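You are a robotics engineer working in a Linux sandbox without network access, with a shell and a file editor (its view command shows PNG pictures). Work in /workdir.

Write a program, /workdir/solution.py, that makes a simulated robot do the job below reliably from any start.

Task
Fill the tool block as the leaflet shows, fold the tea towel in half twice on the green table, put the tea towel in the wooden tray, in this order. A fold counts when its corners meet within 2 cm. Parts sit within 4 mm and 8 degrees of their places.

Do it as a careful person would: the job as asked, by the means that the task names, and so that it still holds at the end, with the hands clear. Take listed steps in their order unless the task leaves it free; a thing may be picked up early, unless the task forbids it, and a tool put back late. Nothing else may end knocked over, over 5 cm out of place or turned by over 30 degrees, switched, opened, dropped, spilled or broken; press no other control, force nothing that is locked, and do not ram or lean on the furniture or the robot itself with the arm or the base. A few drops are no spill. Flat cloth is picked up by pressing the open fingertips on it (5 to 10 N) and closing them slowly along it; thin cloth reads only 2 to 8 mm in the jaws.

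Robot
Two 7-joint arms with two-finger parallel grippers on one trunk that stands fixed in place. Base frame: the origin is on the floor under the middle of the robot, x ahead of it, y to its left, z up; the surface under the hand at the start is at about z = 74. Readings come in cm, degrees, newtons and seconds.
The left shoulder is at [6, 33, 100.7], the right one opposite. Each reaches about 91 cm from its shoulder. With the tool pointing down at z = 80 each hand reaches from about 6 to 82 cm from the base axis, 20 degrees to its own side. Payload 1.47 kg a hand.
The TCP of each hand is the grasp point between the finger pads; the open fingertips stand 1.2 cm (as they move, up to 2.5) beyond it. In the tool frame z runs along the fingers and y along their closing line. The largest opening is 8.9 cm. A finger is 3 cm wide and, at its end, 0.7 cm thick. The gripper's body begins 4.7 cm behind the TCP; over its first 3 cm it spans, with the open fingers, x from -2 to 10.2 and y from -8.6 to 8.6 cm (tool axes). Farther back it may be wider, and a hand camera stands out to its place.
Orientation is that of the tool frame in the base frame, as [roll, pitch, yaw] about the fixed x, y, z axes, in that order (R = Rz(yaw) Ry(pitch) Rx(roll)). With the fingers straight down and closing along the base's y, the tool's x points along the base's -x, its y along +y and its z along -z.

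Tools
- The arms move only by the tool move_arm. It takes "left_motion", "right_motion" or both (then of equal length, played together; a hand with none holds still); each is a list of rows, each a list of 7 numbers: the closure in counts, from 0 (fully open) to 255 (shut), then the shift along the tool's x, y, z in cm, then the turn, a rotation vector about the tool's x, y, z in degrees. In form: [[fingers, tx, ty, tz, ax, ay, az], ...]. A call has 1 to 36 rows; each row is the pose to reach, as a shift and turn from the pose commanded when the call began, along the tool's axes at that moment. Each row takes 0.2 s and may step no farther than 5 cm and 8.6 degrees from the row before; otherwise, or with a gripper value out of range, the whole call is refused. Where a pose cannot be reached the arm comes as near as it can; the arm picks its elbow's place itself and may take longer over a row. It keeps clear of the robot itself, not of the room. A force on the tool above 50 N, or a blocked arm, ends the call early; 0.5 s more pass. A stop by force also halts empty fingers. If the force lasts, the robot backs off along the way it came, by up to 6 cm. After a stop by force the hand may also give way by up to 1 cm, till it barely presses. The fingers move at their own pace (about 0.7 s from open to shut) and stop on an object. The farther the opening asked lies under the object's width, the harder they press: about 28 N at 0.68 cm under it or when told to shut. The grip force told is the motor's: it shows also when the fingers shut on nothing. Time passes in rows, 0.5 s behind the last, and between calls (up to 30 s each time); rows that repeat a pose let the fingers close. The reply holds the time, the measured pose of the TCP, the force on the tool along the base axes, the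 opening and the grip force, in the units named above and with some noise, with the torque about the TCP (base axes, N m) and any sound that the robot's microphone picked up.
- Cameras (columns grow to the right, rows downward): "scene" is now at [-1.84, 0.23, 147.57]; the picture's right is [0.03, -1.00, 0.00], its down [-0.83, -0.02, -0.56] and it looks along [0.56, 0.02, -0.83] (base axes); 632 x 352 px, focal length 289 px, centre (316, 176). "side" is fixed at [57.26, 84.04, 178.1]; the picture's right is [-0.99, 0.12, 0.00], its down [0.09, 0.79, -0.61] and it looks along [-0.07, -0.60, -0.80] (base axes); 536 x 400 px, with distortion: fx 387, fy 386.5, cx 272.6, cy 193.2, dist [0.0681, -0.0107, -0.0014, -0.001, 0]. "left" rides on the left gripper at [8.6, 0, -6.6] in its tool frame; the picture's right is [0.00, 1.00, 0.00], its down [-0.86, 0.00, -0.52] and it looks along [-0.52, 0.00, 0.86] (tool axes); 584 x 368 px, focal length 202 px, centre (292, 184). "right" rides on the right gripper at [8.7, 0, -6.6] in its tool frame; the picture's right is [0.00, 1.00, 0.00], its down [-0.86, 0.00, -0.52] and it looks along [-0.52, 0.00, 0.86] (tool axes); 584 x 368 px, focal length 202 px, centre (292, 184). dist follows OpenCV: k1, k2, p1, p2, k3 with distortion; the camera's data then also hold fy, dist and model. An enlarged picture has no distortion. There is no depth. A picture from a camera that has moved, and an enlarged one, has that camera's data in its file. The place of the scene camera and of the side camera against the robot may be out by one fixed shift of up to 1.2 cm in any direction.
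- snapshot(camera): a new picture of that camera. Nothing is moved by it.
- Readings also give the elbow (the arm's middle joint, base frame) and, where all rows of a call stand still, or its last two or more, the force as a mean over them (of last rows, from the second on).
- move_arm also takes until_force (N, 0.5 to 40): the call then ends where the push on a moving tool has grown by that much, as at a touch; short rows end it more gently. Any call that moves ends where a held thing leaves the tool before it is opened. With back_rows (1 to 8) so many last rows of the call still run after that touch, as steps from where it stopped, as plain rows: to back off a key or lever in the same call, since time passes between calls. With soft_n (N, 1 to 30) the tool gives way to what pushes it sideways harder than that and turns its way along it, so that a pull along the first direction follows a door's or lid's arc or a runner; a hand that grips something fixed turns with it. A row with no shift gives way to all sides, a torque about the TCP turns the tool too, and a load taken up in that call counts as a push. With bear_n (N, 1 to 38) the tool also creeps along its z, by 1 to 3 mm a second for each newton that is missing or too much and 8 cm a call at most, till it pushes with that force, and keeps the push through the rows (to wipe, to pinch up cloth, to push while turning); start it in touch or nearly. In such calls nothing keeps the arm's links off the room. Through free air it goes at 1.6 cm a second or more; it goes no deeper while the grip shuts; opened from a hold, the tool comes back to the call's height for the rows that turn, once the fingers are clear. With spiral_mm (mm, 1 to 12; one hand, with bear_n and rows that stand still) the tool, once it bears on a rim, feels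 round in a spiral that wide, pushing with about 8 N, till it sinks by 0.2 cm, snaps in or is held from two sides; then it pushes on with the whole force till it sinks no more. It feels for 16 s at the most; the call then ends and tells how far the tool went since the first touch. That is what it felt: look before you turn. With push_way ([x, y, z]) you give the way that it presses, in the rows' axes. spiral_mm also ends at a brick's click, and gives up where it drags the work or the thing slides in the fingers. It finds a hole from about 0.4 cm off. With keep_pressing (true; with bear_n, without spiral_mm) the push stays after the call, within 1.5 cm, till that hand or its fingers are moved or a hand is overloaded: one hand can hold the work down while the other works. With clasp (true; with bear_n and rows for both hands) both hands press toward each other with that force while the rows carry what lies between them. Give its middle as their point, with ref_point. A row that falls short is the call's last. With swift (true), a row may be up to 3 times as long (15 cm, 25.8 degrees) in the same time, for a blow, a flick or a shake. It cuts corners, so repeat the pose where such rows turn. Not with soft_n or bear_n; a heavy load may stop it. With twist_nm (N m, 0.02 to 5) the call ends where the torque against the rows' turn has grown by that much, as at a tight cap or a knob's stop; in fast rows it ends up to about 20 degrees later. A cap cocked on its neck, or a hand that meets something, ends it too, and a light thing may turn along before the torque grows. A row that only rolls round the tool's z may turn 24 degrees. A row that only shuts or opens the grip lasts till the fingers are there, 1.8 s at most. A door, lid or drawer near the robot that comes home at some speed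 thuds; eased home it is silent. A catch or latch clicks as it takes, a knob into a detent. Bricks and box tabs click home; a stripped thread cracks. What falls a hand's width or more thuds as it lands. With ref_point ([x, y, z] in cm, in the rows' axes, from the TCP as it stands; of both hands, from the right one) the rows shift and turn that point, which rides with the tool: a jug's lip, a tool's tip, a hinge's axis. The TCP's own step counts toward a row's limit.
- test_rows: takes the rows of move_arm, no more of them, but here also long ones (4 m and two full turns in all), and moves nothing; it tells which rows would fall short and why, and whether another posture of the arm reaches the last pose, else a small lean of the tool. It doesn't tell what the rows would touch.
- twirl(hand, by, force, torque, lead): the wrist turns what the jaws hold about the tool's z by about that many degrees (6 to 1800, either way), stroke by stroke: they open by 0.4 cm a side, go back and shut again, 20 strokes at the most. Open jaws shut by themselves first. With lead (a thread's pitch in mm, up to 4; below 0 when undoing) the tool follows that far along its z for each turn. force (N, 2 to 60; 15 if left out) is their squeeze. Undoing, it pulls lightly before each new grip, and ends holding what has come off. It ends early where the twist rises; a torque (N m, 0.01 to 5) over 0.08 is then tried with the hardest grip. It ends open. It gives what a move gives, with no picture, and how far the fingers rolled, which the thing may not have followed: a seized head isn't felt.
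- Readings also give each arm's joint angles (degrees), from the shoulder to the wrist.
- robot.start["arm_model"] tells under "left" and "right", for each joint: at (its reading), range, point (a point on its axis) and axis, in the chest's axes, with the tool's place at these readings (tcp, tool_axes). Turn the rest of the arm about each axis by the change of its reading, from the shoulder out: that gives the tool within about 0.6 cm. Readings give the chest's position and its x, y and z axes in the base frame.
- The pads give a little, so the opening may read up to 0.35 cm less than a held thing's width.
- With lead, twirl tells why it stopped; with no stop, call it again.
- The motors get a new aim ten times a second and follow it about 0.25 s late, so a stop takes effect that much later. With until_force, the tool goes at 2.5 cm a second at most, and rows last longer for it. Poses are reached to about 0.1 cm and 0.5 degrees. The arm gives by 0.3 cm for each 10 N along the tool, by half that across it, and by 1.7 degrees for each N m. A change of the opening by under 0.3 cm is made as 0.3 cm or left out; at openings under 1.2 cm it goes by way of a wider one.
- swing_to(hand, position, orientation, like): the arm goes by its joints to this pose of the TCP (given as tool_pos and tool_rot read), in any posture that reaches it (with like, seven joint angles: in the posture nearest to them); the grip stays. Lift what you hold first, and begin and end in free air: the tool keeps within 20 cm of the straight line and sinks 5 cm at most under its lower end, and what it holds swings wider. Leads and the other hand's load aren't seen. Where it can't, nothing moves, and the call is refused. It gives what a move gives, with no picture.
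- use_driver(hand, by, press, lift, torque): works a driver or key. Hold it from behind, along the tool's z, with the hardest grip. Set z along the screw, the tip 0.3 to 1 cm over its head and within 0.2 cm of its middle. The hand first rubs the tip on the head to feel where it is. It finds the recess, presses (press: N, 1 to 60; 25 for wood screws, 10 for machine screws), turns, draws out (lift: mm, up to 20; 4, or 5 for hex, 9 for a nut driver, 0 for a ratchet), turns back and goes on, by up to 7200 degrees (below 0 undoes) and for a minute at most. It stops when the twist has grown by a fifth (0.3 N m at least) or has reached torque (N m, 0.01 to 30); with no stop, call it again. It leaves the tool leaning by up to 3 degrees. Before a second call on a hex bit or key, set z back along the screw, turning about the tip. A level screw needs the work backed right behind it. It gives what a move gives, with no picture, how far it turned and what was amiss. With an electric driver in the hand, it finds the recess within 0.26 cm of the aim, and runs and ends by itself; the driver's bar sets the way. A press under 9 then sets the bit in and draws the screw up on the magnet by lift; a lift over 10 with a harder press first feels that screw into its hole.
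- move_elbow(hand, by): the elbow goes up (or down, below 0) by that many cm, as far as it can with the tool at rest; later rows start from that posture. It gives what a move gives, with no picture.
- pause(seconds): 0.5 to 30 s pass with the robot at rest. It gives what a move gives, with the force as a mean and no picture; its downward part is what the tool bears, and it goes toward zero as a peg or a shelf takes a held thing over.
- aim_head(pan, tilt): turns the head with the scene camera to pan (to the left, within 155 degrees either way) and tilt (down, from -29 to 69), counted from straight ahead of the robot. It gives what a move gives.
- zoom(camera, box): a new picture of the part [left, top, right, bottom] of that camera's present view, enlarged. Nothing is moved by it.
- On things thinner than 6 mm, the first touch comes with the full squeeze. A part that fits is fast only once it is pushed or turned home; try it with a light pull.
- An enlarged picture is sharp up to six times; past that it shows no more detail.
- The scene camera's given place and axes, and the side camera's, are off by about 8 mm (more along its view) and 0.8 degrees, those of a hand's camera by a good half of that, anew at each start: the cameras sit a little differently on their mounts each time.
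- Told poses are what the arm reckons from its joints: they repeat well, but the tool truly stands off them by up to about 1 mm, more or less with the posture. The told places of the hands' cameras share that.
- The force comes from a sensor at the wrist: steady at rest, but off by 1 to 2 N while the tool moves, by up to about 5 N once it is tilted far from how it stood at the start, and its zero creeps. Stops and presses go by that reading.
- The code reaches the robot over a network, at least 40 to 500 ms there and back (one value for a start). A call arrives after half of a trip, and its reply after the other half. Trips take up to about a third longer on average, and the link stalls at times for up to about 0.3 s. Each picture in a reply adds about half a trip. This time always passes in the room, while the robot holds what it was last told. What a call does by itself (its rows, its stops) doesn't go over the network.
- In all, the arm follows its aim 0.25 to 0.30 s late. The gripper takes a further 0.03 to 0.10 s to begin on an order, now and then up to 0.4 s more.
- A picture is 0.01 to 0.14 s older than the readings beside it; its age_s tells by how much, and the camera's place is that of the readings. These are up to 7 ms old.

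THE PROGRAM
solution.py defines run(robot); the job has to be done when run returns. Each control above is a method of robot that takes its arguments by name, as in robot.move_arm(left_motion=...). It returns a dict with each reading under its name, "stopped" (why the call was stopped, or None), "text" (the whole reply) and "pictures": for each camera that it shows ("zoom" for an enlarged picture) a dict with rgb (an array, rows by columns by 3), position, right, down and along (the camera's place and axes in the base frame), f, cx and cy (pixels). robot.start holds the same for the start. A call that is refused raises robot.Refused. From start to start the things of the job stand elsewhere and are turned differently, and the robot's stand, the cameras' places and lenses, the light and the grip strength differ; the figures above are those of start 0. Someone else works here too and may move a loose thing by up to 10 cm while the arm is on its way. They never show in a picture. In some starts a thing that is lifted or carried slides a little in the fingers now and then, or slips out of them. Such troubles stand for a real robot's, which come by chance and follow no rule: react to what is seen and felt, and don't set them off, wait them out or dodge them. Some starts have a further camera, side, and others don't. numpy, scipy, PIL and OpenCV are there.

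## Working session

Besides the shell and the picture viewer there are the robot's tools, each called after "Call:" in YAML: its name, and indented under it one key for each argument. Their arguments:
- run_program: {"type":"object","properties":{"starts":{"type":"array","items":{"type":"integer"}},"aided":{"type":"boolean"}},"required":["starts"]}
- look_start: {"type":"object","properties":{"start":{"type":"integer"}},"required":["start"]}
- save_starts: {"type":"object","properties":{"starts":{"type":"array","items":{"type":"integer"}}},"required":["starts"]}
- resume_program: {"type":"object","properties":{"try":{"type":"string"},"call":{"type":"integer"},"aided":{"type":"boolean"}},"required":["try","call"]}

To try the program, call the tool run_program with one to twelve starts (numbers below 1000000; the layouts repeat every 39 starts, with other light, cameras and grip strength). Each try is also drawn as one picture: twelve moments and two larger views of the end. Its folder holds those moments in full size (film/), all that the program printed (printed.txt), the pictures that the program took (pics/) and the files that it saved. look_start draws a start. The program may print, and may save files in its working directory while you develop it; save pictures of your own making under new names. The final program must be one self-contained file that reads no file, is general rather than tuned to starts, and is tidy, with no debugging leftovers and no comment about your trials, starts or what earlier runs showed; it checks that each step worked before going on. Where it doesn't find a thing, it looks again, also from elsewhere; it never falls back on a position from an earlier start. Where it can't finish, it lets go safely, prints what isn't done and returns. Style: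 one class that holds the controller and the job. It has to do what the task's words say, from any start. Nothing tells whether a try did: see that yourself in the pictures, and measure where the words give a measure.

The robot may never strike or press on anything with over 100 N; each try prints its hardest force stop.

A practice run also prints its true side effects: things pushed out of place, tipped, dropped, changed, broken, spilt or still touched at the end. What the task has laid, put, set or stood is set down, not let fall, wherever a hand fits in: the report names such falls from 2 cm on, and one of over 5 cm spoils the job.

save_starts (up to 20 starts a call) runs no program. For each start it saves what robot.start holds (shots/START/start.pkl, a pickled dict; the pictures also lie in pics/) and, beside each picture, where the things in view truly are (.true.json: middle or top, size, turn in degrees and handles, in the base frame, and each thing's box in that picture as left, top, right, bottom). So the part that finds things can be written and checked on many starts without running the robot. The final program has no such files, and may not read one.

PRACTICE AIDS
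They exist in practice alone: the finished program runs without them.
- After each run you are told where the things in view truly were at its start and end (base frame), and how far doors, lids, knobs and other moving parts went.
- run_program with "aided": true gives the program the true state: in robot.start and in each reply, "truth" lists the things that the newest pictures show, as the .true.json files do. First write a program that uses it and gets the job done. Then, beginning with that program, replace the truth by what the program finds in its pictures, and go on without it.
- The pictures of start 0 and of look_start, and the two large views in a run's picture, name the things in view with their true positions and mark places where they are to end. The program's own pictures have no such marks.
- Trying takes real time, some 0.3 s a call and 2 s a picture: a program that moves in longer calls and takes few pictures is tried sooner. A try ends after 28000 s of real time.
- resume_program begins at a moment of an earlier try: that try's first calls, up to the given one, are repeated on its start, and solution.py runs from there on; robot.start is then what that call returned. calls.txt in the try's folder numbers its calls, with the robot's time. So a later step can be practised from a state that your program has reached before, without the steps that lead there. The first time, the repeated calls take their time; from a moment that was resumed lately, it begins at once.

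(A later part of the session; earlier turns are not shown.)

```bash
cd /workdir; wc -l src/*; cat src/a_head.py src/b_geo.py
```

```text
   82 src/a_head.py
  322 src/b_geo.py
  363 src/c_find.py
  220 src/d_arm.py
  744 src/e_job.py
    4 src/z_tail.py
 1735 total
"""Fill the tool block, fold the tea towel twice and lay it in the wooden tray.

Lengths are in cm and angles in degrees (joint angles in radians). Places are in the base frame,
unless they are said to be in the hand's frame or in a thing's own. A hand pose is a pair
(position, rotation matrix); the pose of a thing that stands on the table is (x, y, yaw).
"""
from functools import lru_cache, partial
from itertools import compress, islice, product
from types import SimpleNamespace as Record

import cv2
import numpy as np
from scipy import ndimage
from scipy.optimize import least_squares
from scipy.spatial.transform import Rotation

X, Y, Z = np.eye(3)
DOWN = np.diag([-1.0, 1.0, -1.0])
HANDS = ("left", "right")
OTHER = {"left": "right", "right": "left"}
FULL_OPENING = 8.9
LIFT = 2.5
LINK_RADIUS = 7.0
STRETCHED = np.radians(36)
TABLE = 74.0
TABLE_SIZE = (78.0, 118.0)

# The leaflet: each part goes into the hole with the ring of its own colour. First the tools,
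# handle down and flat heads in line with the row, then the vials, cap up.
TOOLS = {"red": "spade", "blue": "rake", "yellow": "tamper", "purple": "brush", "pink": "dibber"}
VIALS = {"grey": "gravel vial", "orange": "sand vial", "black": "charcoal vial",
         "white": "chalk vial", "brown": "bark vial"}
NAMES = {**TOOLS, **VIALS}
FLAT_HEADS = ("red", "blue", "purple")
TOOL = Record(radius=0.75, outline=0.77, length=15.2, handle=8.4, hole_depth=3.2, ring=1.385, row=2.65,
              hover=5.0, release=1.3)
VIAL = Record(radius=1.5, length=6.0, filling=1.33, cap_radius=1.37, cap=1.2, hole_depth=1.6, ring=2.09, row=-1.75,
              hover=5.5, release=0.55)
KIND = {**dict.fromkeys(TOOLS, TOOL), **dict.fromkeys(VIALS, VIAL)}
BLOCK_SIZE = np.array([24.0, 9.2, 4.0])
HOLES = {colour: np.array([4.7 * (i % 5 - 2), kind.row, BLOCK_SIZE[2]])
         for i, (colour, kind) in enumerate(KIND.items())}
LEAFLET_SIZE = np.array([19.3, 42.0, 26.5])
TRAY_SIZE = np.array([26.0, 20.0, 2.8])
TRAY_FLOOR = 0.5
TOWEL_SIZE = np.array([40.3, 28.1])
FOLDED_SIZES = np.array([TOWEL_SIZE, (40.3, 14.4), (20.3, 14.6)])

# Cloth is pinched by an edge. The inner fingertip pins it, so far in (bite), while the outer one
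# comes along the table and turns the edge up. For each number of folds: the press (N) that keeps
# all layers from sliding, and how high the inner fingertip then stands on them.
PINCH = Record(bite=4.0, opening=5.5, inset=6.0, slack=1.0, press=(7, 7, 20), step=(0.0, 0.21, 0.33))

# Places from which a hand looks over the table: x, y, height above the table and yaw.
VIEWPOINTS = (("left", 42, 32, 28, 10), ("right", 38, -28, 32, -5), ("left", 56, 8, 26, -5),
              ("right", 56, -18, 26, 0), ("left", 36, 4, 34, -10), ("left", 56, 46, 26, 25),
              ("right", 54, -36, 26, -30), ("right", 66, -8, 24, 5), ("left", 40, 20, 24, 90),
              ("right", 42, -8, 24, -90), ("left", 44, 40, 24, 170), ("right", 44, -20, 24, -170))

# Colours, with the table's green as the white balance: hue (None for greys) and its tolerance,
# range of saturation, range of log brightness against the table nearby.
COLOURS = {
    "green": (-131, 30, (0.13, 0.6), (-1.2, 0.6)),
    "red": (-5, 15, (0.44, 3.0), (-1.8, 0.7)),
    "blue": (126, 22, (0.28, 3.0), (-1.8, 0.8)),
    "yellow": (-79, 9, (0.50, 3.0), (-1.0, 0.9)),
    "purple": (62, 19, (0.28, 3.0), (-1.8, 0.8)),
    "pink": (25, 15, (0.22, 0.9), (-0.9, 1.0)),
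    "orange": (-61, 10, (0.50, 1.8), (-0.6, 0.8)),
    "brown": (-36, 18, (0.16, 0.9), (-1.4, 0.15)),
    "grey": (None, 0, (-1, 0.11), (-0.17, 0.47)),
    "white": (None, 0, (-1, 0.11), (0.47, 2.0)),
    "black": (None, 0, (-1, 0.16), (-4.0, -0.17)),
    "wood": (-55, 14, (0.24, 0.9), (-1.3, 0.7)),
    "paper": (None, 0, (-1, 0.15), (0.0, 2.0)),
    "stripe": (-6, 26, (0.08, 1.0), (-0.6, 1.0)),
}
NEUTRAL = np.array([0.19, 0.22], np.float32)

# Views from above share one grid over everything within reach: rows along x, columns along y.
CELL = 0.25
GRID = np.stack(np.meshgrid(np.arange(15, 115, CELL), np.arange(-85, 75, CELL), indexing="ij"), axis=-1)


# ------------------------------------------------------------------------------------- geometry

def unit(v):
    v = np.asarray(v, float)
    return v / (np.linalg.norm(v, axis=-1, keepdims=True) + 1e-12)


def norm(v):
    return float(np.linalg.norm(v))


def turn(axis, degrees):
    return Rotation.from_rotvec(unit(axis) * np.radians(degrees)).as_matrix()


def turn_between(a, b):
    """The rotation vector (radians, base axes) that takes orientation a to b."""
    return cv2.Rodrigues(b @ a.T)[0].ravel()


def heading(v):
    return float(np.degrees(np.arctan2(v[1], v[0])))


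def wrap(angle, period=360):
    return (angle + period / 2) % period - period / 2


def hand_axes(yaw, lean=0.0):
    """Fingers down; at yaw 0 the camera is on the robot's side, and the wrist leans its way."""
    return turn(Z, yaw) @ turn(Y, -lean) @ DOWN


def shifted(pose, shift):
    return pose[0] + shift, pose[1]


def between(a, b, step, degrees, count=None):
    """Poses on the straight way from a (left out) to b."""
    spin = turn_between(a[1], b[1])
    count = count or int(max(norm(b[0] - a[0]) / step, np.degrees(norm(spin)) / degrees)) + 1
    return [(a[0] + (b[0] - a[0]) * t, cv2.Rodrigues(spin * t)[0] @ a[1])
            for t in np.arange(1, count + 1) / count]


def place(pose, own):
    """Points of a thing that stands on the table, from its own frame to the base frame."""
    return np.asarray(own, float) @ turn(Z, pose[2]).T + [pose[0], pose[1], TABLE]


def within_footprint(pose, size, points, margin=0.0):
    own = (np.asarray(points)[..., :2] - pose[:2]) @ turn(Z, pose[2])[:2, :2]
    return (abs(own) < size[:2] / 2 + margin).all(axis=-1)


def box_corners(size):
    return np.array(list(product((-0.5, 0.5), (-0.5, 0.5), (0, 1)))) * size


def solid(centre, axes, half, margin=0.0, round_=False):
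    """An obstacle: a box, or a cylinder about its third axis."""
    return Record(centre=np.asarray(centre, float), axes=axes, half=np.asarray(half, float),
                  margin=margin, round=round_, extent=norm(half) + margin)


def distance_to(body, points):
    own = abs((points - body.centre) @ body.axes)
    if body.round:
        out = np.stack([np.hypot(own[..., 0], own[..., 1]), own[..., 2]], axis=-1) - body.half[1:]
    else:
        out = own - body.half
    return np.linalg.norm(np.maximum(out, 0), axis=-1) + np.minimum(out.max(axis=-1), 0) - body.margin


def frame_along(axis):
    """Axes whose third is the given one and whose first is level."""
    flat = unit(np.cross(axis, Z)) if abs(axis[2]) < 0.99 else unit(np.cross(Y, axis))
    return np.stack([flat, np.cross(axis, flat), axis], axis=1)


def part_solids(colour, foot, frame, margin=0.0):
    kind, axis = KIND[colour], frame[:, 2]
    if kind is VIAL:
        spans = [(0, kind.length - kind.cap, kind.radius, None), (0, kind.length, kind.cap_radius, None)]
    else:
        head = (1.2, 0.35) if colour in FLAT_HEADS else (0.7, None)
        spans = [(0, kind.handle, kind.radius, None), (kind.handle, 12, 0.4, None), (11.6, kind.length, *head)]
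    return [solid(foot + axis * (a + b) / 2, frame, (r, thick or r, (b - a) / 2), margin, thick is None)
            for a, b, r, thick in spans]


def fingertip(width):
    """How far the fingertips stand beyond the TCP at this opening."""
    return np.sqrt(5.5 ** 2 - (np.clip(width, 0, FULL_OPENING) / 2 - 0.85) ** 2) - 3.02


@lru_cache(maxsize=None)
def hand_pieces(width):
    """Points on the hand's convex pieces, in its own frame; the last three are its camera."""
    t, w = fingertip(width), width / 2
    wide, bend = 5.5 + 0.35 * width, t - 7 - 0.11 * width
    finger = [((-1.55, 1.55, w, w + 0.7, t), (-1.6, 1.6, w, w + 0.7, t - 4.3)),
              ((-1.0, 1.0, w + 0.7, w + 1.3, t - 0.9), (-1.0, 1.0, w + 0.7, w + 1.3, t - 4.3)),
              ((-1.5, 1.5, w + 0.5, w + 1.7, t - 3.7), (-1.5, 1.5, w + 0.5, w + 2.0, t - 5.1)),
              ((-1.5, 1.5, w + 0.5, w + 2.0, t - 5.1), (-1.5, 1.5, 1.3, 2.7, -7.6)),
              ((-0.7, 0.7, w + 0.8, w + 2.0, t - 4.1), (-0.7, 0.7, wide - 1.8, wide, bend)),
              ((-0.7, 0.7, wide - 1.8, wide, bend), (-0.7, 0.7, 3.0, 5.2, -9.0))]
    shapes = [[(x0, x1, side * y0, side * y1, z) for x0, x1, y0, y1, z in piece]
              for side in (-1, 1) for piece in finger]
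    shapes += [((-2.4, 2.4, -5.2, 5.2, -4.7), (-3.7, 3.7, -5.0, 5.0, -15.0)),
               ((-3.8, 3.8, -5.3, 5.3, -15.0), (-3.8, 3.8, -5.3, 5.3, -18.0)),
               ((9.0, 10.2, -1.5, 1.5, -6.1), (7.2, 11.2, -1.5, 1.5, -8.0)),
               ((7.2, 11.2, -1.5, 1.5, -8.0), (8.2, 9.4, -1.5, 1.5, -10.1)),
               ((7.6, 9.2, -0.6, 0.6, -8.6), (2.8, 4.4, -0.6, 0.6, -12.3))]
    pieces = []
    for ends in shapes:
        corners = np.array([[[(x, y, e[4]) for x in e[:2]] for y in e[2:4]] for e in ends])
        counts = [int(np.linalg.norm(np.diff(corners, axis=k), axis=-1).max() / 0.9) + 2 for k in range(3)]
        points = ndimage.zoom(corners, [n / 2 for n in counts] + [1], order=1, mode="nearest")
        shell = np.ones(counts, bool)
        shell[1:-1, 1:-1, 1:-1] = False
        pieces.append(points[shell])
    return pieces


def finger_outline(width):
    """The edges of the fingertips that a hand's camera sees against the background."""
    t, rows = fingertip(width), []
    lines = (((1.0, 0, t), (-1.0, 0, t), (0, -1, 0), 10),
             ((-1.49, 0, t - 0.6), (-1.49, 0, t - 2.8), (0, -1, 0), 10),
             ((1.54, 0.7, t - 1.1), (1.54, 0.7, t - 0.5), (0, 1, 0), 6),
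             ((1.54, 0.58, t - 0.1), (1.54, 0.38, t - 0.1), (1, 0, 1), 5))
    for side, (a, b, out, count) in product((-1, 1), lines):
        for point in np.linspace(a, b, count) + Y * width / 2:
            rows.append(np.array([point, unit(np.subtract(b, a)), out]) * (1, side, 1))
    return np.moveaxis(rows, 1, 0)


def arc_outline(centre, frame, radius, angles, bulge=0.0):
    """Points, tangents and outward ways of an arc about the frame's third axis."""
    a = np.radians(angles)[:, None]
    out = np.cos(a) * frame[:, 0] + np.sin(a) * frame[:, 1]
    return np.array([centre + radius * out, np.cross(frame[:, 2], out), out + bulge * frame[:, 2]])


def cylinder_outline(eye, foot, axis, radius, length, sides, ends=(0.0, 0.0), span=70):
    """A cylinder's outline from eye: its sides at the given heights, then both its ends."""
    height = (eye - foot) @ axis
    toward = eye - foot - height * axis
    frame = np.stack([unit(toward), np.cross(axis, unit(toward)), axis], axis=1)
    graze = np.degrees(np.arccos(min(1.0, radius / max(norm(toward), 1e-6))))
    rim = arc_outline(foot, frame, radius, np.array([-graze, graze]))
    pieces = [np.array([rim[0] + s * axis, [axis, axis], rim[2]]) for s in sides]
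    for level, way, chamfer in ((0.0, -1, ends[0]), (length, 1, ends[1])):
        middle = 180 if (height - level) * way > 0 else 0
        angles = middle + np.linspace(-span, span, 15)
        pieces.append(arc_outline(foot + level * axis, frame, radius - chamfer, angles, way))
    return np.concatenate(pieces, axis=1)


# ------------------------------------------------------------------------------------- pictures

def develop(raw, eye, mount, balance=None):
    """A picture taken from eye, with its camera corrected by mount, and its hue, saturation and brightness."""
    axes = np.array([raw["right"], raw["down"], raw["along"]], float)
    pic = Record(origin=eye + mount[:3] @ axes, f=raw["f"], maps={}, views={},
                 axes=Rotation.from_rotvec(mount[3:], degrees=True).as_matrix() @ axes,
                 centre=np.array([raw["cx"], raw["cy"]]) - 0.5)
    pic.rgb = cv2.GaussianBlur(raw["rgb"].astype(np.float32), (0, 0), 0.6) + 2
    pic.free = np.ones(pic.rgb.shape[:2], np.float32)
    r, g, b = np.moveaxis(pic.rgb, 2, 0)
    green = (g > 1.08 * r) & (g > 1.12 * b) & (r > 0.7 * b) & (g > 35)
    if green.mean() > 0.05 or (balance is None and green.any()):
        balance = np.median(pic.rgb[green], axis=0)
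    pic.balance = np.array([90.0, 105.0, 80.0]) if balance is None else balance
    pic.log = np.log(pic.rgb / pic.balance).astype(np.float32)
    chroma = pic.log[..., [0, 2]] - pic.log[..., 1:2] - NEUTRAL
    pic.hue = np.degrees(np.arctan2(chroma[..., 1], chroma[..., 0]))
    pic.saturation = np.linalg.norm(chroma, axis=2)
    level = pic.log.mean(axis=2)
    lit = (green & (level > -0.7)).astype(np.float32)
    total, weight = (cv2.GaussianBlur(m[::8, ::8], (0, 0), min(pic.f / 70, 12)) for m in (level * lit, lit))
    pic.brightness = level - cv2.resize(total / (weight + 0.01), level.shape[::-1])
    return pic


def project(pic, points):
    d = (np.asarray(points, float) - pic.origin) @ pic.axes.T
    return pic.centre + pic.f * d[..., :2] / np.maximum(d[..., 2:], 0.01)


def sample(image, pixels):
    """Bilinear samples of an image at an array of pixel places; 0 outside it."""
    flat = np.clip(pixels.reshape(-1, 2), -9999, 9999).astype(np.float32)
    count = len(flat)
    flat = np.vstack([flat, np.zeros((1024 - count % 1024, 2), np.float32)]).reshape(-1, 1024, 2)
    out = cv2.remap(image, flat, None, cv2.INTER_LINEAR).reshape((-1,) + image.shape[2:])
    return out[:count].reshape(pixels.shape[:-1] + image.shape[2:])


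def colour_map(pic, name):
    """How well each pixel matches a colour, from 0 to 1."""
    def within(value, limits, soft):
        return np.clip(0.5 + np.minimum(value - limits[0], limits[1] - value) / soft, 0, 1)

    if name not in pic.maps:
        hue, spread, saturation, brightness = COLOURS[name]
        match = within(pic.saturation, saturation, 0.08) * within(pic.brightness, brightness, 0.2)
        if hue is not None:
            match *= within(wrap(pic.hue - hue), (-spread, spread), 0.6 * spread)
        pic.maps[name] = match.astype(np.float32)
    return pic.maps[name]


def silhouette(pic, points, grow=0.0):
    """The pixels that a convex body covers, grown by so many cm."""
    mask = np.zeros(pic.free.shape, np.uint8)
    depth = (points - pic.origin) @ pic.axes[2]
    if (depth > 1.5).sum() > 2:
        pixels = np.clip(project(pic, points[depth > 1.5]), -5000, 5000)
        hull = cv2.convexHull(np.round(pixels).astype(np.int32))
        cv2.fillConvexPoly(mask, hull, 1)
        cv2.polylines(mask, [hull], True, 1, int(min(2 * grow * pic.f / depth[depth > 1.5].mean(), 200)) + 1)
    return mask


def covered(pic, clouds, grow):
    """The same picture, with what convex bodies hide in it marked as not free."""
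    free = pic.free.copy()
    for points in clouds:
        free *= 1 - silhouette(pic, points, grow)
    return Record(**{**vars(pic), "free": free})


def top_view(pic, image, height):
    """An image of the picture's size, laid out on GRID as if it all were at one height."""
    if height not in pic.views:
        pic.views[height] = project(pic, np.dstack([GRID, np.full(GRID.shape[:2], TABLE + height)]))
    return sample(image, pic.views[height])


def blobs(mask, least_area):
    """The connected areas of a mask on GRID, largest first, each as its points."""
    count, labels, stats, _ = cv2.connectedComponentsWithStats(mask.astype(np.uint8))
    order = sorted(range(1, count), key=lambda k: -stats[k, 4])
    return [GRID[labels == k] for k in order if stats[k, 4] * CELL ** 2 >= least_area]


def bounding_box(points):
    """The least rectangle round the points: (x, y, heading of its long side), length, width."""
    (x, y), (a, b), angle = cv2.minAreaRect(points.astype(np.float32))
    return np.array([x, y, angle if a >= b else angle - 90]), max(a, b) + CELL, min(a, b) + CELL


def outline_pixels(pic, outline):
    """Where an outline's points lie in the picture, and the outward normals there."""
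    points, tangents, outward = outline
    pixels = project(pic, points)
    along = unit(project(pic, points + 0.01 * tangents) - pixels)
    normal = np.stack([-along[..., 1], along[..., 0]], axis=-1)
    sign = np.sign(((project(pic, points + 0.01 * outward) - pixels) * normal).sum(axis=-1))
    return pixels, normal * sign[..., None]


def fit_outline(pic, model, start, spread, reaches, inside, prior=None):
    """Fits the outline model(x) to the picture's edges, looking less far for them each round.

    inside(pixels) tells how much those pixels look like the thing, and x is expected within
    spread of the prior. Returns x and, for each of the outline's points, whether an edge is there.
    """
    x, spread = np.array(start, float), np.array(spread, float)
    prior = x.copy() if prior is None else prior
    for reach in reaches:
        outline = model(x)
        pixels, normal = outline_pixels(pic, outline)
        scale = pic.f / np.maximum((outline[0] - pic.origin) @ pic.axes[2], 1)
        half = np.maximum(reach * scale, 2.0)
        steps = np.linspace(-1, 1, int(np.clip(4 * half.max(), 9, 61))) * half[:, None]
        spots = pixels[:, None] + steps[..., None] * normal[:, None]
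        side = normal[:, None] * np.clip(pic.f / 500, 0.8, 2.0)
        slope, jump = (np.linalg.norm(sample(image, spots + k * side) - sample(image, spots - k * side), axis=2)
                       for image, k in ((pic.rgb, 1), (pic.log, 2)))
        look = inside(spots - 2.2 * side) * (1 - 0.8 * inside(spots + 2.2 * side))
        free = np.minimum(sample(pic.free, spots + 3 * side), sample(pic.free, spots - 3 * side))
        score = slope * np.sqrt(look) * ((jump > 0.1) & (look > 0.25) & (free > 0.99))
        rows, best = np.arange(len(pixels)), np.clip(score.argmax(axis=1), 1, steps.shape[1] - 2)
        a, b, c = (slope[rows, best + k] for k in (-1, 0, 1))
        offset = np.clip(0.5 * (a - c) / np.minimum(a - 2 * b + c, -1e-6), -1.5, 1.5)
        edge = pixels + (steps[rows, best] + offset * (steps[:, 1] - steps[:, 0]))[:, None] * normal
        found, noise = score[rows, best] > 0, np.maximum(0.4, 0.12 * half)

        def misses(v):
            return ((project(pic, model(v)[0]) - edge) * normal).sum(axis=1) / noise

        def residuals(step):
            m = misses(x + step * spread)[found]
            return np.r_[np.sign(m) * np.sqrt(np.log1p(m ** 2)), (x - prior) / spread + step]

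        x = x + spread * least_squares(residuals, np.zeros(len(x)), max_nfev=12).x
    return x, found & (abs(misses(x)) * noise < np.maximum(2.5 * noise, 0.09 * scale))


def fit_mount(pic, hand_pose, width):
    """How the hand's camera sits off its told place, from the fingers in its picture."""
    own = finger_outline(width)
    outline = own @ hand_pose[1].T
    outline[0] += hand_pose[0]
    dark = np.clip((-0.3 - pic.log.mean(axis=2)) / 0.2, 0, 1) * (pic.saturation < 0.22)

    def model(x):
        spin = pic.axes.T @ Rotation.from_rotvec(x[3:], degrees=True).as_matrix() @ pic.axes
        return (outline[0] - pic.origin - x[:3] @ pic.axes) @ spin.T + pic.origin, outline[1], outline[2]

    shifts = np.array(list(product(*[np.arange(-r, r, 0.12) for r in (1.1, 1.1, 1.7)])))
    pixels = project(pic, outline[0] - (shifts @ pic.axes)[:, None])
    step = outline_pixels(pic, outline)[1] * pic.f / 80
    score = (sample(dark, pixels - step) - sample(dark, pixels + step)).mean(axis=1)
    x, found = fit_outline(pic, model, np.r_[shifts[score.argmax()], 0, 0, 0], (0.3, 0.3, 0.5, 0.08, 0.08, 0.3),
                           (0.2, 0.1, 0.05), lambda p: sample(dark, p), np.zeros(6))
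    return x if score.max() > 0.55 and found.mean() > 0.65 else None
```

```bash
cd /workdir; cat src/d_arm.py
```

```text
# ------------------------------------------------------------------------------ arms and grasps

def arm_chain(start, hand):
    model, chest = start["arm_model"][hand], np.array(start["chest position"])
    axes = unit(model["axis"])
    cross = np.array([np.cross(np.eye(3), axis) for axis in axes])
    return Record(rest=np.radians(model["at"]), limits=np.radians(model["range"]), axes=axes, cross=cross,
                  cross2=cross @ cross, points=model["point"] + chest, tcp=model["tcp"] + chest,
                  tool=np.transpose(model["tool_axes"]), side=1 if hand == "left" else -1)


def forward(arm, joints):
    """For each row of joint angles: the TCP, the hand's axes, and each joint's place and axis."""
    change = (joints - arm.rest)[..., None, None]
    turns = np.eye(3) + np.sin(change) * arm.cross + (1 - np.cos(change)) * arm.cross2
    rotation, shift, points, axes = np.tile(np.eye(3), (len(joints), 1, 1)), 0, [], []
    for k in range(7):
        points.append(rotation @ arm.points[k] + shift)
        axes.append(rotation @ arm.axes[k])
        rotation = rotation @ turns[:, k]
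        shift = points[-1] - rotation @ arm.points[k]
    return rotation @ arm.tcp + shift, rotation @ arm.tool, np.stack(points, 1), np.stack(axes, 1)


def jacobian(tcp, points, axes):
    """How each joint moves the hand: shift (in units of 30 cm) and turn."""
    return np.concatenate([np.cross(axes, tcp[:, None] - points) / 30, axes], axis=2)


def inverse(arm, joints, pose, rounds):
    """Each row of joint angles brought to the pose by the least change, and whether it got there."""
    free = np.ones_like(joints)
    for _ in range(rounds):
        tcp, rotation, points, axes = forward(arm, joints)
        spin = Rotation.from_matrix(pose[1] @ rotation.transpose(0, 2, 1)).as_rotvec()
        error = np.hstack([(pose[0] - tcp) / 30, spin])
        slopes = jacobian(tcp, points, axes) * free[..., None]
        step = slopes @ np.linalg.solve(slopes.transpose(0, 2, 1) @ slopes + 1e-4 * np.eye(6), error[..., None])
        wanted = joints + step[..., 0] * 0.4 / np.maximum(abs(step).max(axis=1), 0.4)
        joints = np.clip(wanted, *arm.limits.T)
        free *= joints == wanted
    return joints, np.linalg.norm(error, axis=1) < 0.01


def ease(arm, path):
    """How well a joint path keeps off the joints' limits, stretched poses and a low elbow."""
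    tcp, _, points, axes = forward(arm, path)
    room = np.degrees(np.minimum(path - arm.limits[:, 0], arm.limits[:, 1] - path).min())
    weakest = np.linalg.svd(jacobian(tcp, points, axes), compute_uv=False).min()
    return min(room, 25) / 2 + 150 * min(weakest, 0.3) + (points[:, 3, 2] - points[:, 0, 2]).min()


def follow(arm, joints, poses):
    """The joint paths along the poses, from those rows of joint angles that can follow them."""
    paths = joints[:, None]
    for pose in dense(poses, 3, 6)[1:]:
        joints, good = inverse(arm, paths[:, -1], pose, 5)
        good &= abs(joints - paths[:, -1]).max(axis=1) < 0.9
        good &= joints[:, 3] > np.minimum(STRETCHED, paths[:, -1, 3] - 0.01)
        paths = np.concatenate([paths, joints[:, None]], axis=1)[good]
        if not len(paths):
            break
    return paths


def postures(arm, poses):
    """Joint paths along the poses, elbow up, from many first postures."""
    way = -arm.side * np.radians(heading(poses[0][0] - arm.points[0]))
    seeds = np.array([(way - swivel, -0.3, swivel, 1.8, wrist, 1.3, roll) for swivel, wrist, roll in
                      product(np.radians(np.arange(-90, 91, 30)), (-0.8, 0.8), (-2.2, 0, 2.2))])
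    joints, good = inverse(arm, seeds, poses[0], 25)
    good &= joints[:, 3] > STRETCHED
    return follow(arm, joints[good], poses) if good.any() else []


def link_points(arm, joints):
    """Points along the arm from the shoulder to the wrist, for each row of joint angles."""
    _, rotation, points, axes = forward(arm, joints)
    forearm = points[:, 4] + axes[:, 4] * ((points[:, 3] - points[:, 4]) * axes[:, 4]).sum(axis=1, keepdims=True)
    wrist = [points[:, 6] - back * rotation[:, :, 2] for back in (9.7, 5.0)]
    corners = [points[:, 1], points[:, 2], points[:, 3], forearm, points[:, 4], *wrist]
    return np.concatenate([np.linspace(a, b, n + 1, axis=1)[:, 1:] for a, b, n in
                           zip(corners, corners[1:], (4, 1, 1, 6, 2, 1))], axis=1)


def dense(poses, step, degrees):
    return [poses[0]] + [pose for a, b in zip(poses, poses[1:]) for pose in between(a, b, step, degrees)]


def clearance(clouds, bodies, enough=3.0):
    """The least distance from the bodies of point clouds, an array of (clouds, points, 3)."""
    middles = clouds.mean(axis=1)
    sizes = np.linalg.norm(clouds - middles[:, None], axis=2).max(axis=1)
    centres, extents = np.array([body.centre for body in bodies]), [body.extent for body in bodies]
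    gaps = (np.linalg.norm(middles[:, None] - centres, axis=2) - sizes[:, None]).min(axis=0) - extents
    for body in compress(bodies, gaps < enough):
        near = distance_to(body, middles) - sizes < enough
        if near.any():
            enough = min(enough, distance_to(body, clouds[near]).min())
    return enough


def hand_clearance(poses, width, bodies, load=None):
    """How clear of the bodies the hand stays on its way through the poses, with a load if given."""
    pieces = hand_pieces(round(width, 1))
    groups = [np.vstack([pieces[k] for k in group]) for group in ((0, 1, 2, 6, 7, 8), (3, 4, 5, 9, 10, 11), (12, 13), (14, 15, 16))]
    if load is not None:
        groups.append(part_points(load.colour, load.foot, load.axis))
    positions, axes = map(np.array, zip(*dense(poses, 1.0, 4)))
    least = 3.0
    for points in groups:
        least = clearance(positions[:, None] + points @ axes.transpose(0, 2, 1), bodies, least)
    return least


def part_points(colour, foot, axis):
    kind = KIND[colour]
    rim = arc_outline(foot, frame_along(axis), kind.radius, np.arange(0, 360, 45))[0]
    return np.vstack([rim + s * axis for s in np.linspace(0, kind.length, 12)])


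def load_of(colour, pose, foot, axis):
    """A part as the hand at this pose holds it: its foot and axis in the hand's frame."""
    return Record(colour=colour, foot=(foot - pose[0]) @ pose[1] * (1, 0, 1), axis=unit(axis @ pose[1] * (1, 0, 1)))


def upright_lean(load):
    return float(np.degrees(np.arctan2(-load.axis[0], -load.axis[2])))


def pose_for(load, foot, yaw, lean):
    """The hand's pose that has the load's foot at this place."""
    axes = hand_axes(yaw, lean)
    return foot - axes @ load.foot, axes


def grasp_pose(colour, foot, axis, yaw, lean):
    """The hand's pose that takes a part: a standing one by its upper half, a lying one from the table up."""
    kind, slant = KIND[colour], abs(np.sin(np.radians(lean)))
    if axis[2] > 0.7:
        tip = foot + axis * (3.4 if kind is VIAL else 5.8) + hand_axes(yaw) @ X * (0.0 if kind is VIAL else 0.3)
    else:
        tip = foot + axis * (3.3 if kind is VIAL else 5.8)
        tip[2] = TABLE + kind.radius - 0.62 * kind.radius / TOOL.radius + 1.6 * slant
    axes = hand_axes(yaw, lean)
    return tip - axes[:, 2] * fingertip(2 * kind.radius), axes


def grasp_angles(colour, axis, outward):
    """The (yaw, lean) pairs that can take a part, likeliest first; outward is its heading from the shoulder."""
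    if axis[2] < 0.7:
        return [(heading(axis), lean) for lean in (-47, -52, -42, -35, 0, -20)] + [(heading(-axis), 0)]
    leans = (0, 15, 30, 40, 48) if KIND[colour] is VIAL else (43,)
    pairs = product((0, -20, 20, -40, 40, -65, 65, -90, 90, -135, 135, 180), leans)
    return [(outward + aside, lean) for aside, lean in sorted(pairs, key=lambda p: abs(p[0]) + 1.5 * p[1])]


def tip_pose(tip, axes, opening=0.0):
    """The hand's pose that has the middle between its fingertips at this place."""
    return tip - axes[:, 2] * fingertip(opening), axes


def pinch_pose(edge, opening, step):
    """The hand's pose at an edge of the cloth, with its inner fingertip so much higher than the outer."""
    gap = max(opening, 1.2)
    tilt = np.clip(np.arcsin(step / (gap + 0.7)), 0, 0.26)
    tip = edge.spot - edge.inward * gap / 2 + Z * (gap / 2 + 0.7) * np.sin(tilt)
    return tip_pose(tip, turn(np.cross(edge.inward, Z), np.degrees(tilt)) @ edge.axes, gap)


def cloth_edge(side, point, inward):
    """An edge for the arm of this side to pinch: the inner fingertip's spot, and the hand's axes."""
    return Record(spot=point + PINCH.bite * inward, inward=inward, axes=hand_axes(heading(inward) - 90 * side))


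def fold_way(start, end, height, drop, axes):
    """The arch on which pinched cloth is laid over from start to end, both on the table."""
    arch = ((0.05, 3), (0.25, 0.75 * height), (0.5, height), (0.72, 0.8 * height), (0.92, drop + 2), (1, drop))
    return [tip_pose(start + (end - start) * share + up * Z, axes) for share, up in arch]


def tray_way(edge, depth, tray):
    """The way on which the folded towel is drawn by its far edge round and into the tray."""
    middle, onward = place(tray, (0, 0, 0)), turn(Z, wrap(tray[2], 180)) @ -Y
    spin = wrap(heading(onward) - heading(-edge.inward))
    guides = np.array([edge.spot, edge.spot - 9 * edge.inward, middle - 26 * onward, middle - 12 * onward])
    way = []
    for t in np.linspace(0, 1, 10):
        point = np.array([(1 - t) ** 3, 3 * t * (1 - t) ** 2, 3 * t ** 2 * (1 - t), t ** 3]) @ guides
        way.append(tip_pose(point + Z * min(2.5 + 9 * t, 6), turn(Z, t * spin) @ edge.axes))
    end = middle + onward * (depth / 2 - PINCH.bite)
    return way + [tip_pose(point, way[-1][1]) for point in (end - 8 * onward + 6 * Z, end - 2 * onward + 4.5 * Z, end + 2.5 * Z)]


def free_routes(start, goal, width, bodies, load=None):
    """Ways between two poses, low and short ones first.

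    They keep the hand well clear of the bodies, except on its way straight up and straight down.
    """
    def room(*poses):
        return hand_clearance(poses, width, bodies, load)

    leaving, arriving = (min(0.3, room(pose) - 0.15) for pose in (start, goal))
    if norm(start[0] - goal[0]) < 2.5 and room(start, goal) > min(leaving, arriving):
        yield [goal]
    lowest, inward = min(start[0][2], goal[0][2]), unit((35 - start[0][0], -start[0][1], 0))
    choices = product((0, 2, 4, 6.5, 9, 12, 16, 20, 25), ((0, 0), (7, 0), (15, 0), (0, 6)))
    for rise, (back, away) in sorted(choices, key=lambda c: c[0] + 0.8 * c[1][0] + 3 * c[1][1]):
        first, last = (shifted(pose, max(lowest + rise - pose[0][2], 0) * Z) for pose in (start, goal))
        first = shifted(first, away * inward)
        middle = shifted(between(first, last, 1, 1, 2)[0], -back * X)
        if room(first, middle, last) > 1.2 and room(start, first) > leaving and room(last, goal) > arriving:
            yield [first, middle, last, goal]


def perch(pose):
    """A place in free air near the robot, from which the arm can change its posture."""
    return np.clip(pose[0], (36, -36, TABLE + 30), (50, 42, TABLE + 30)), pose[1]
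```

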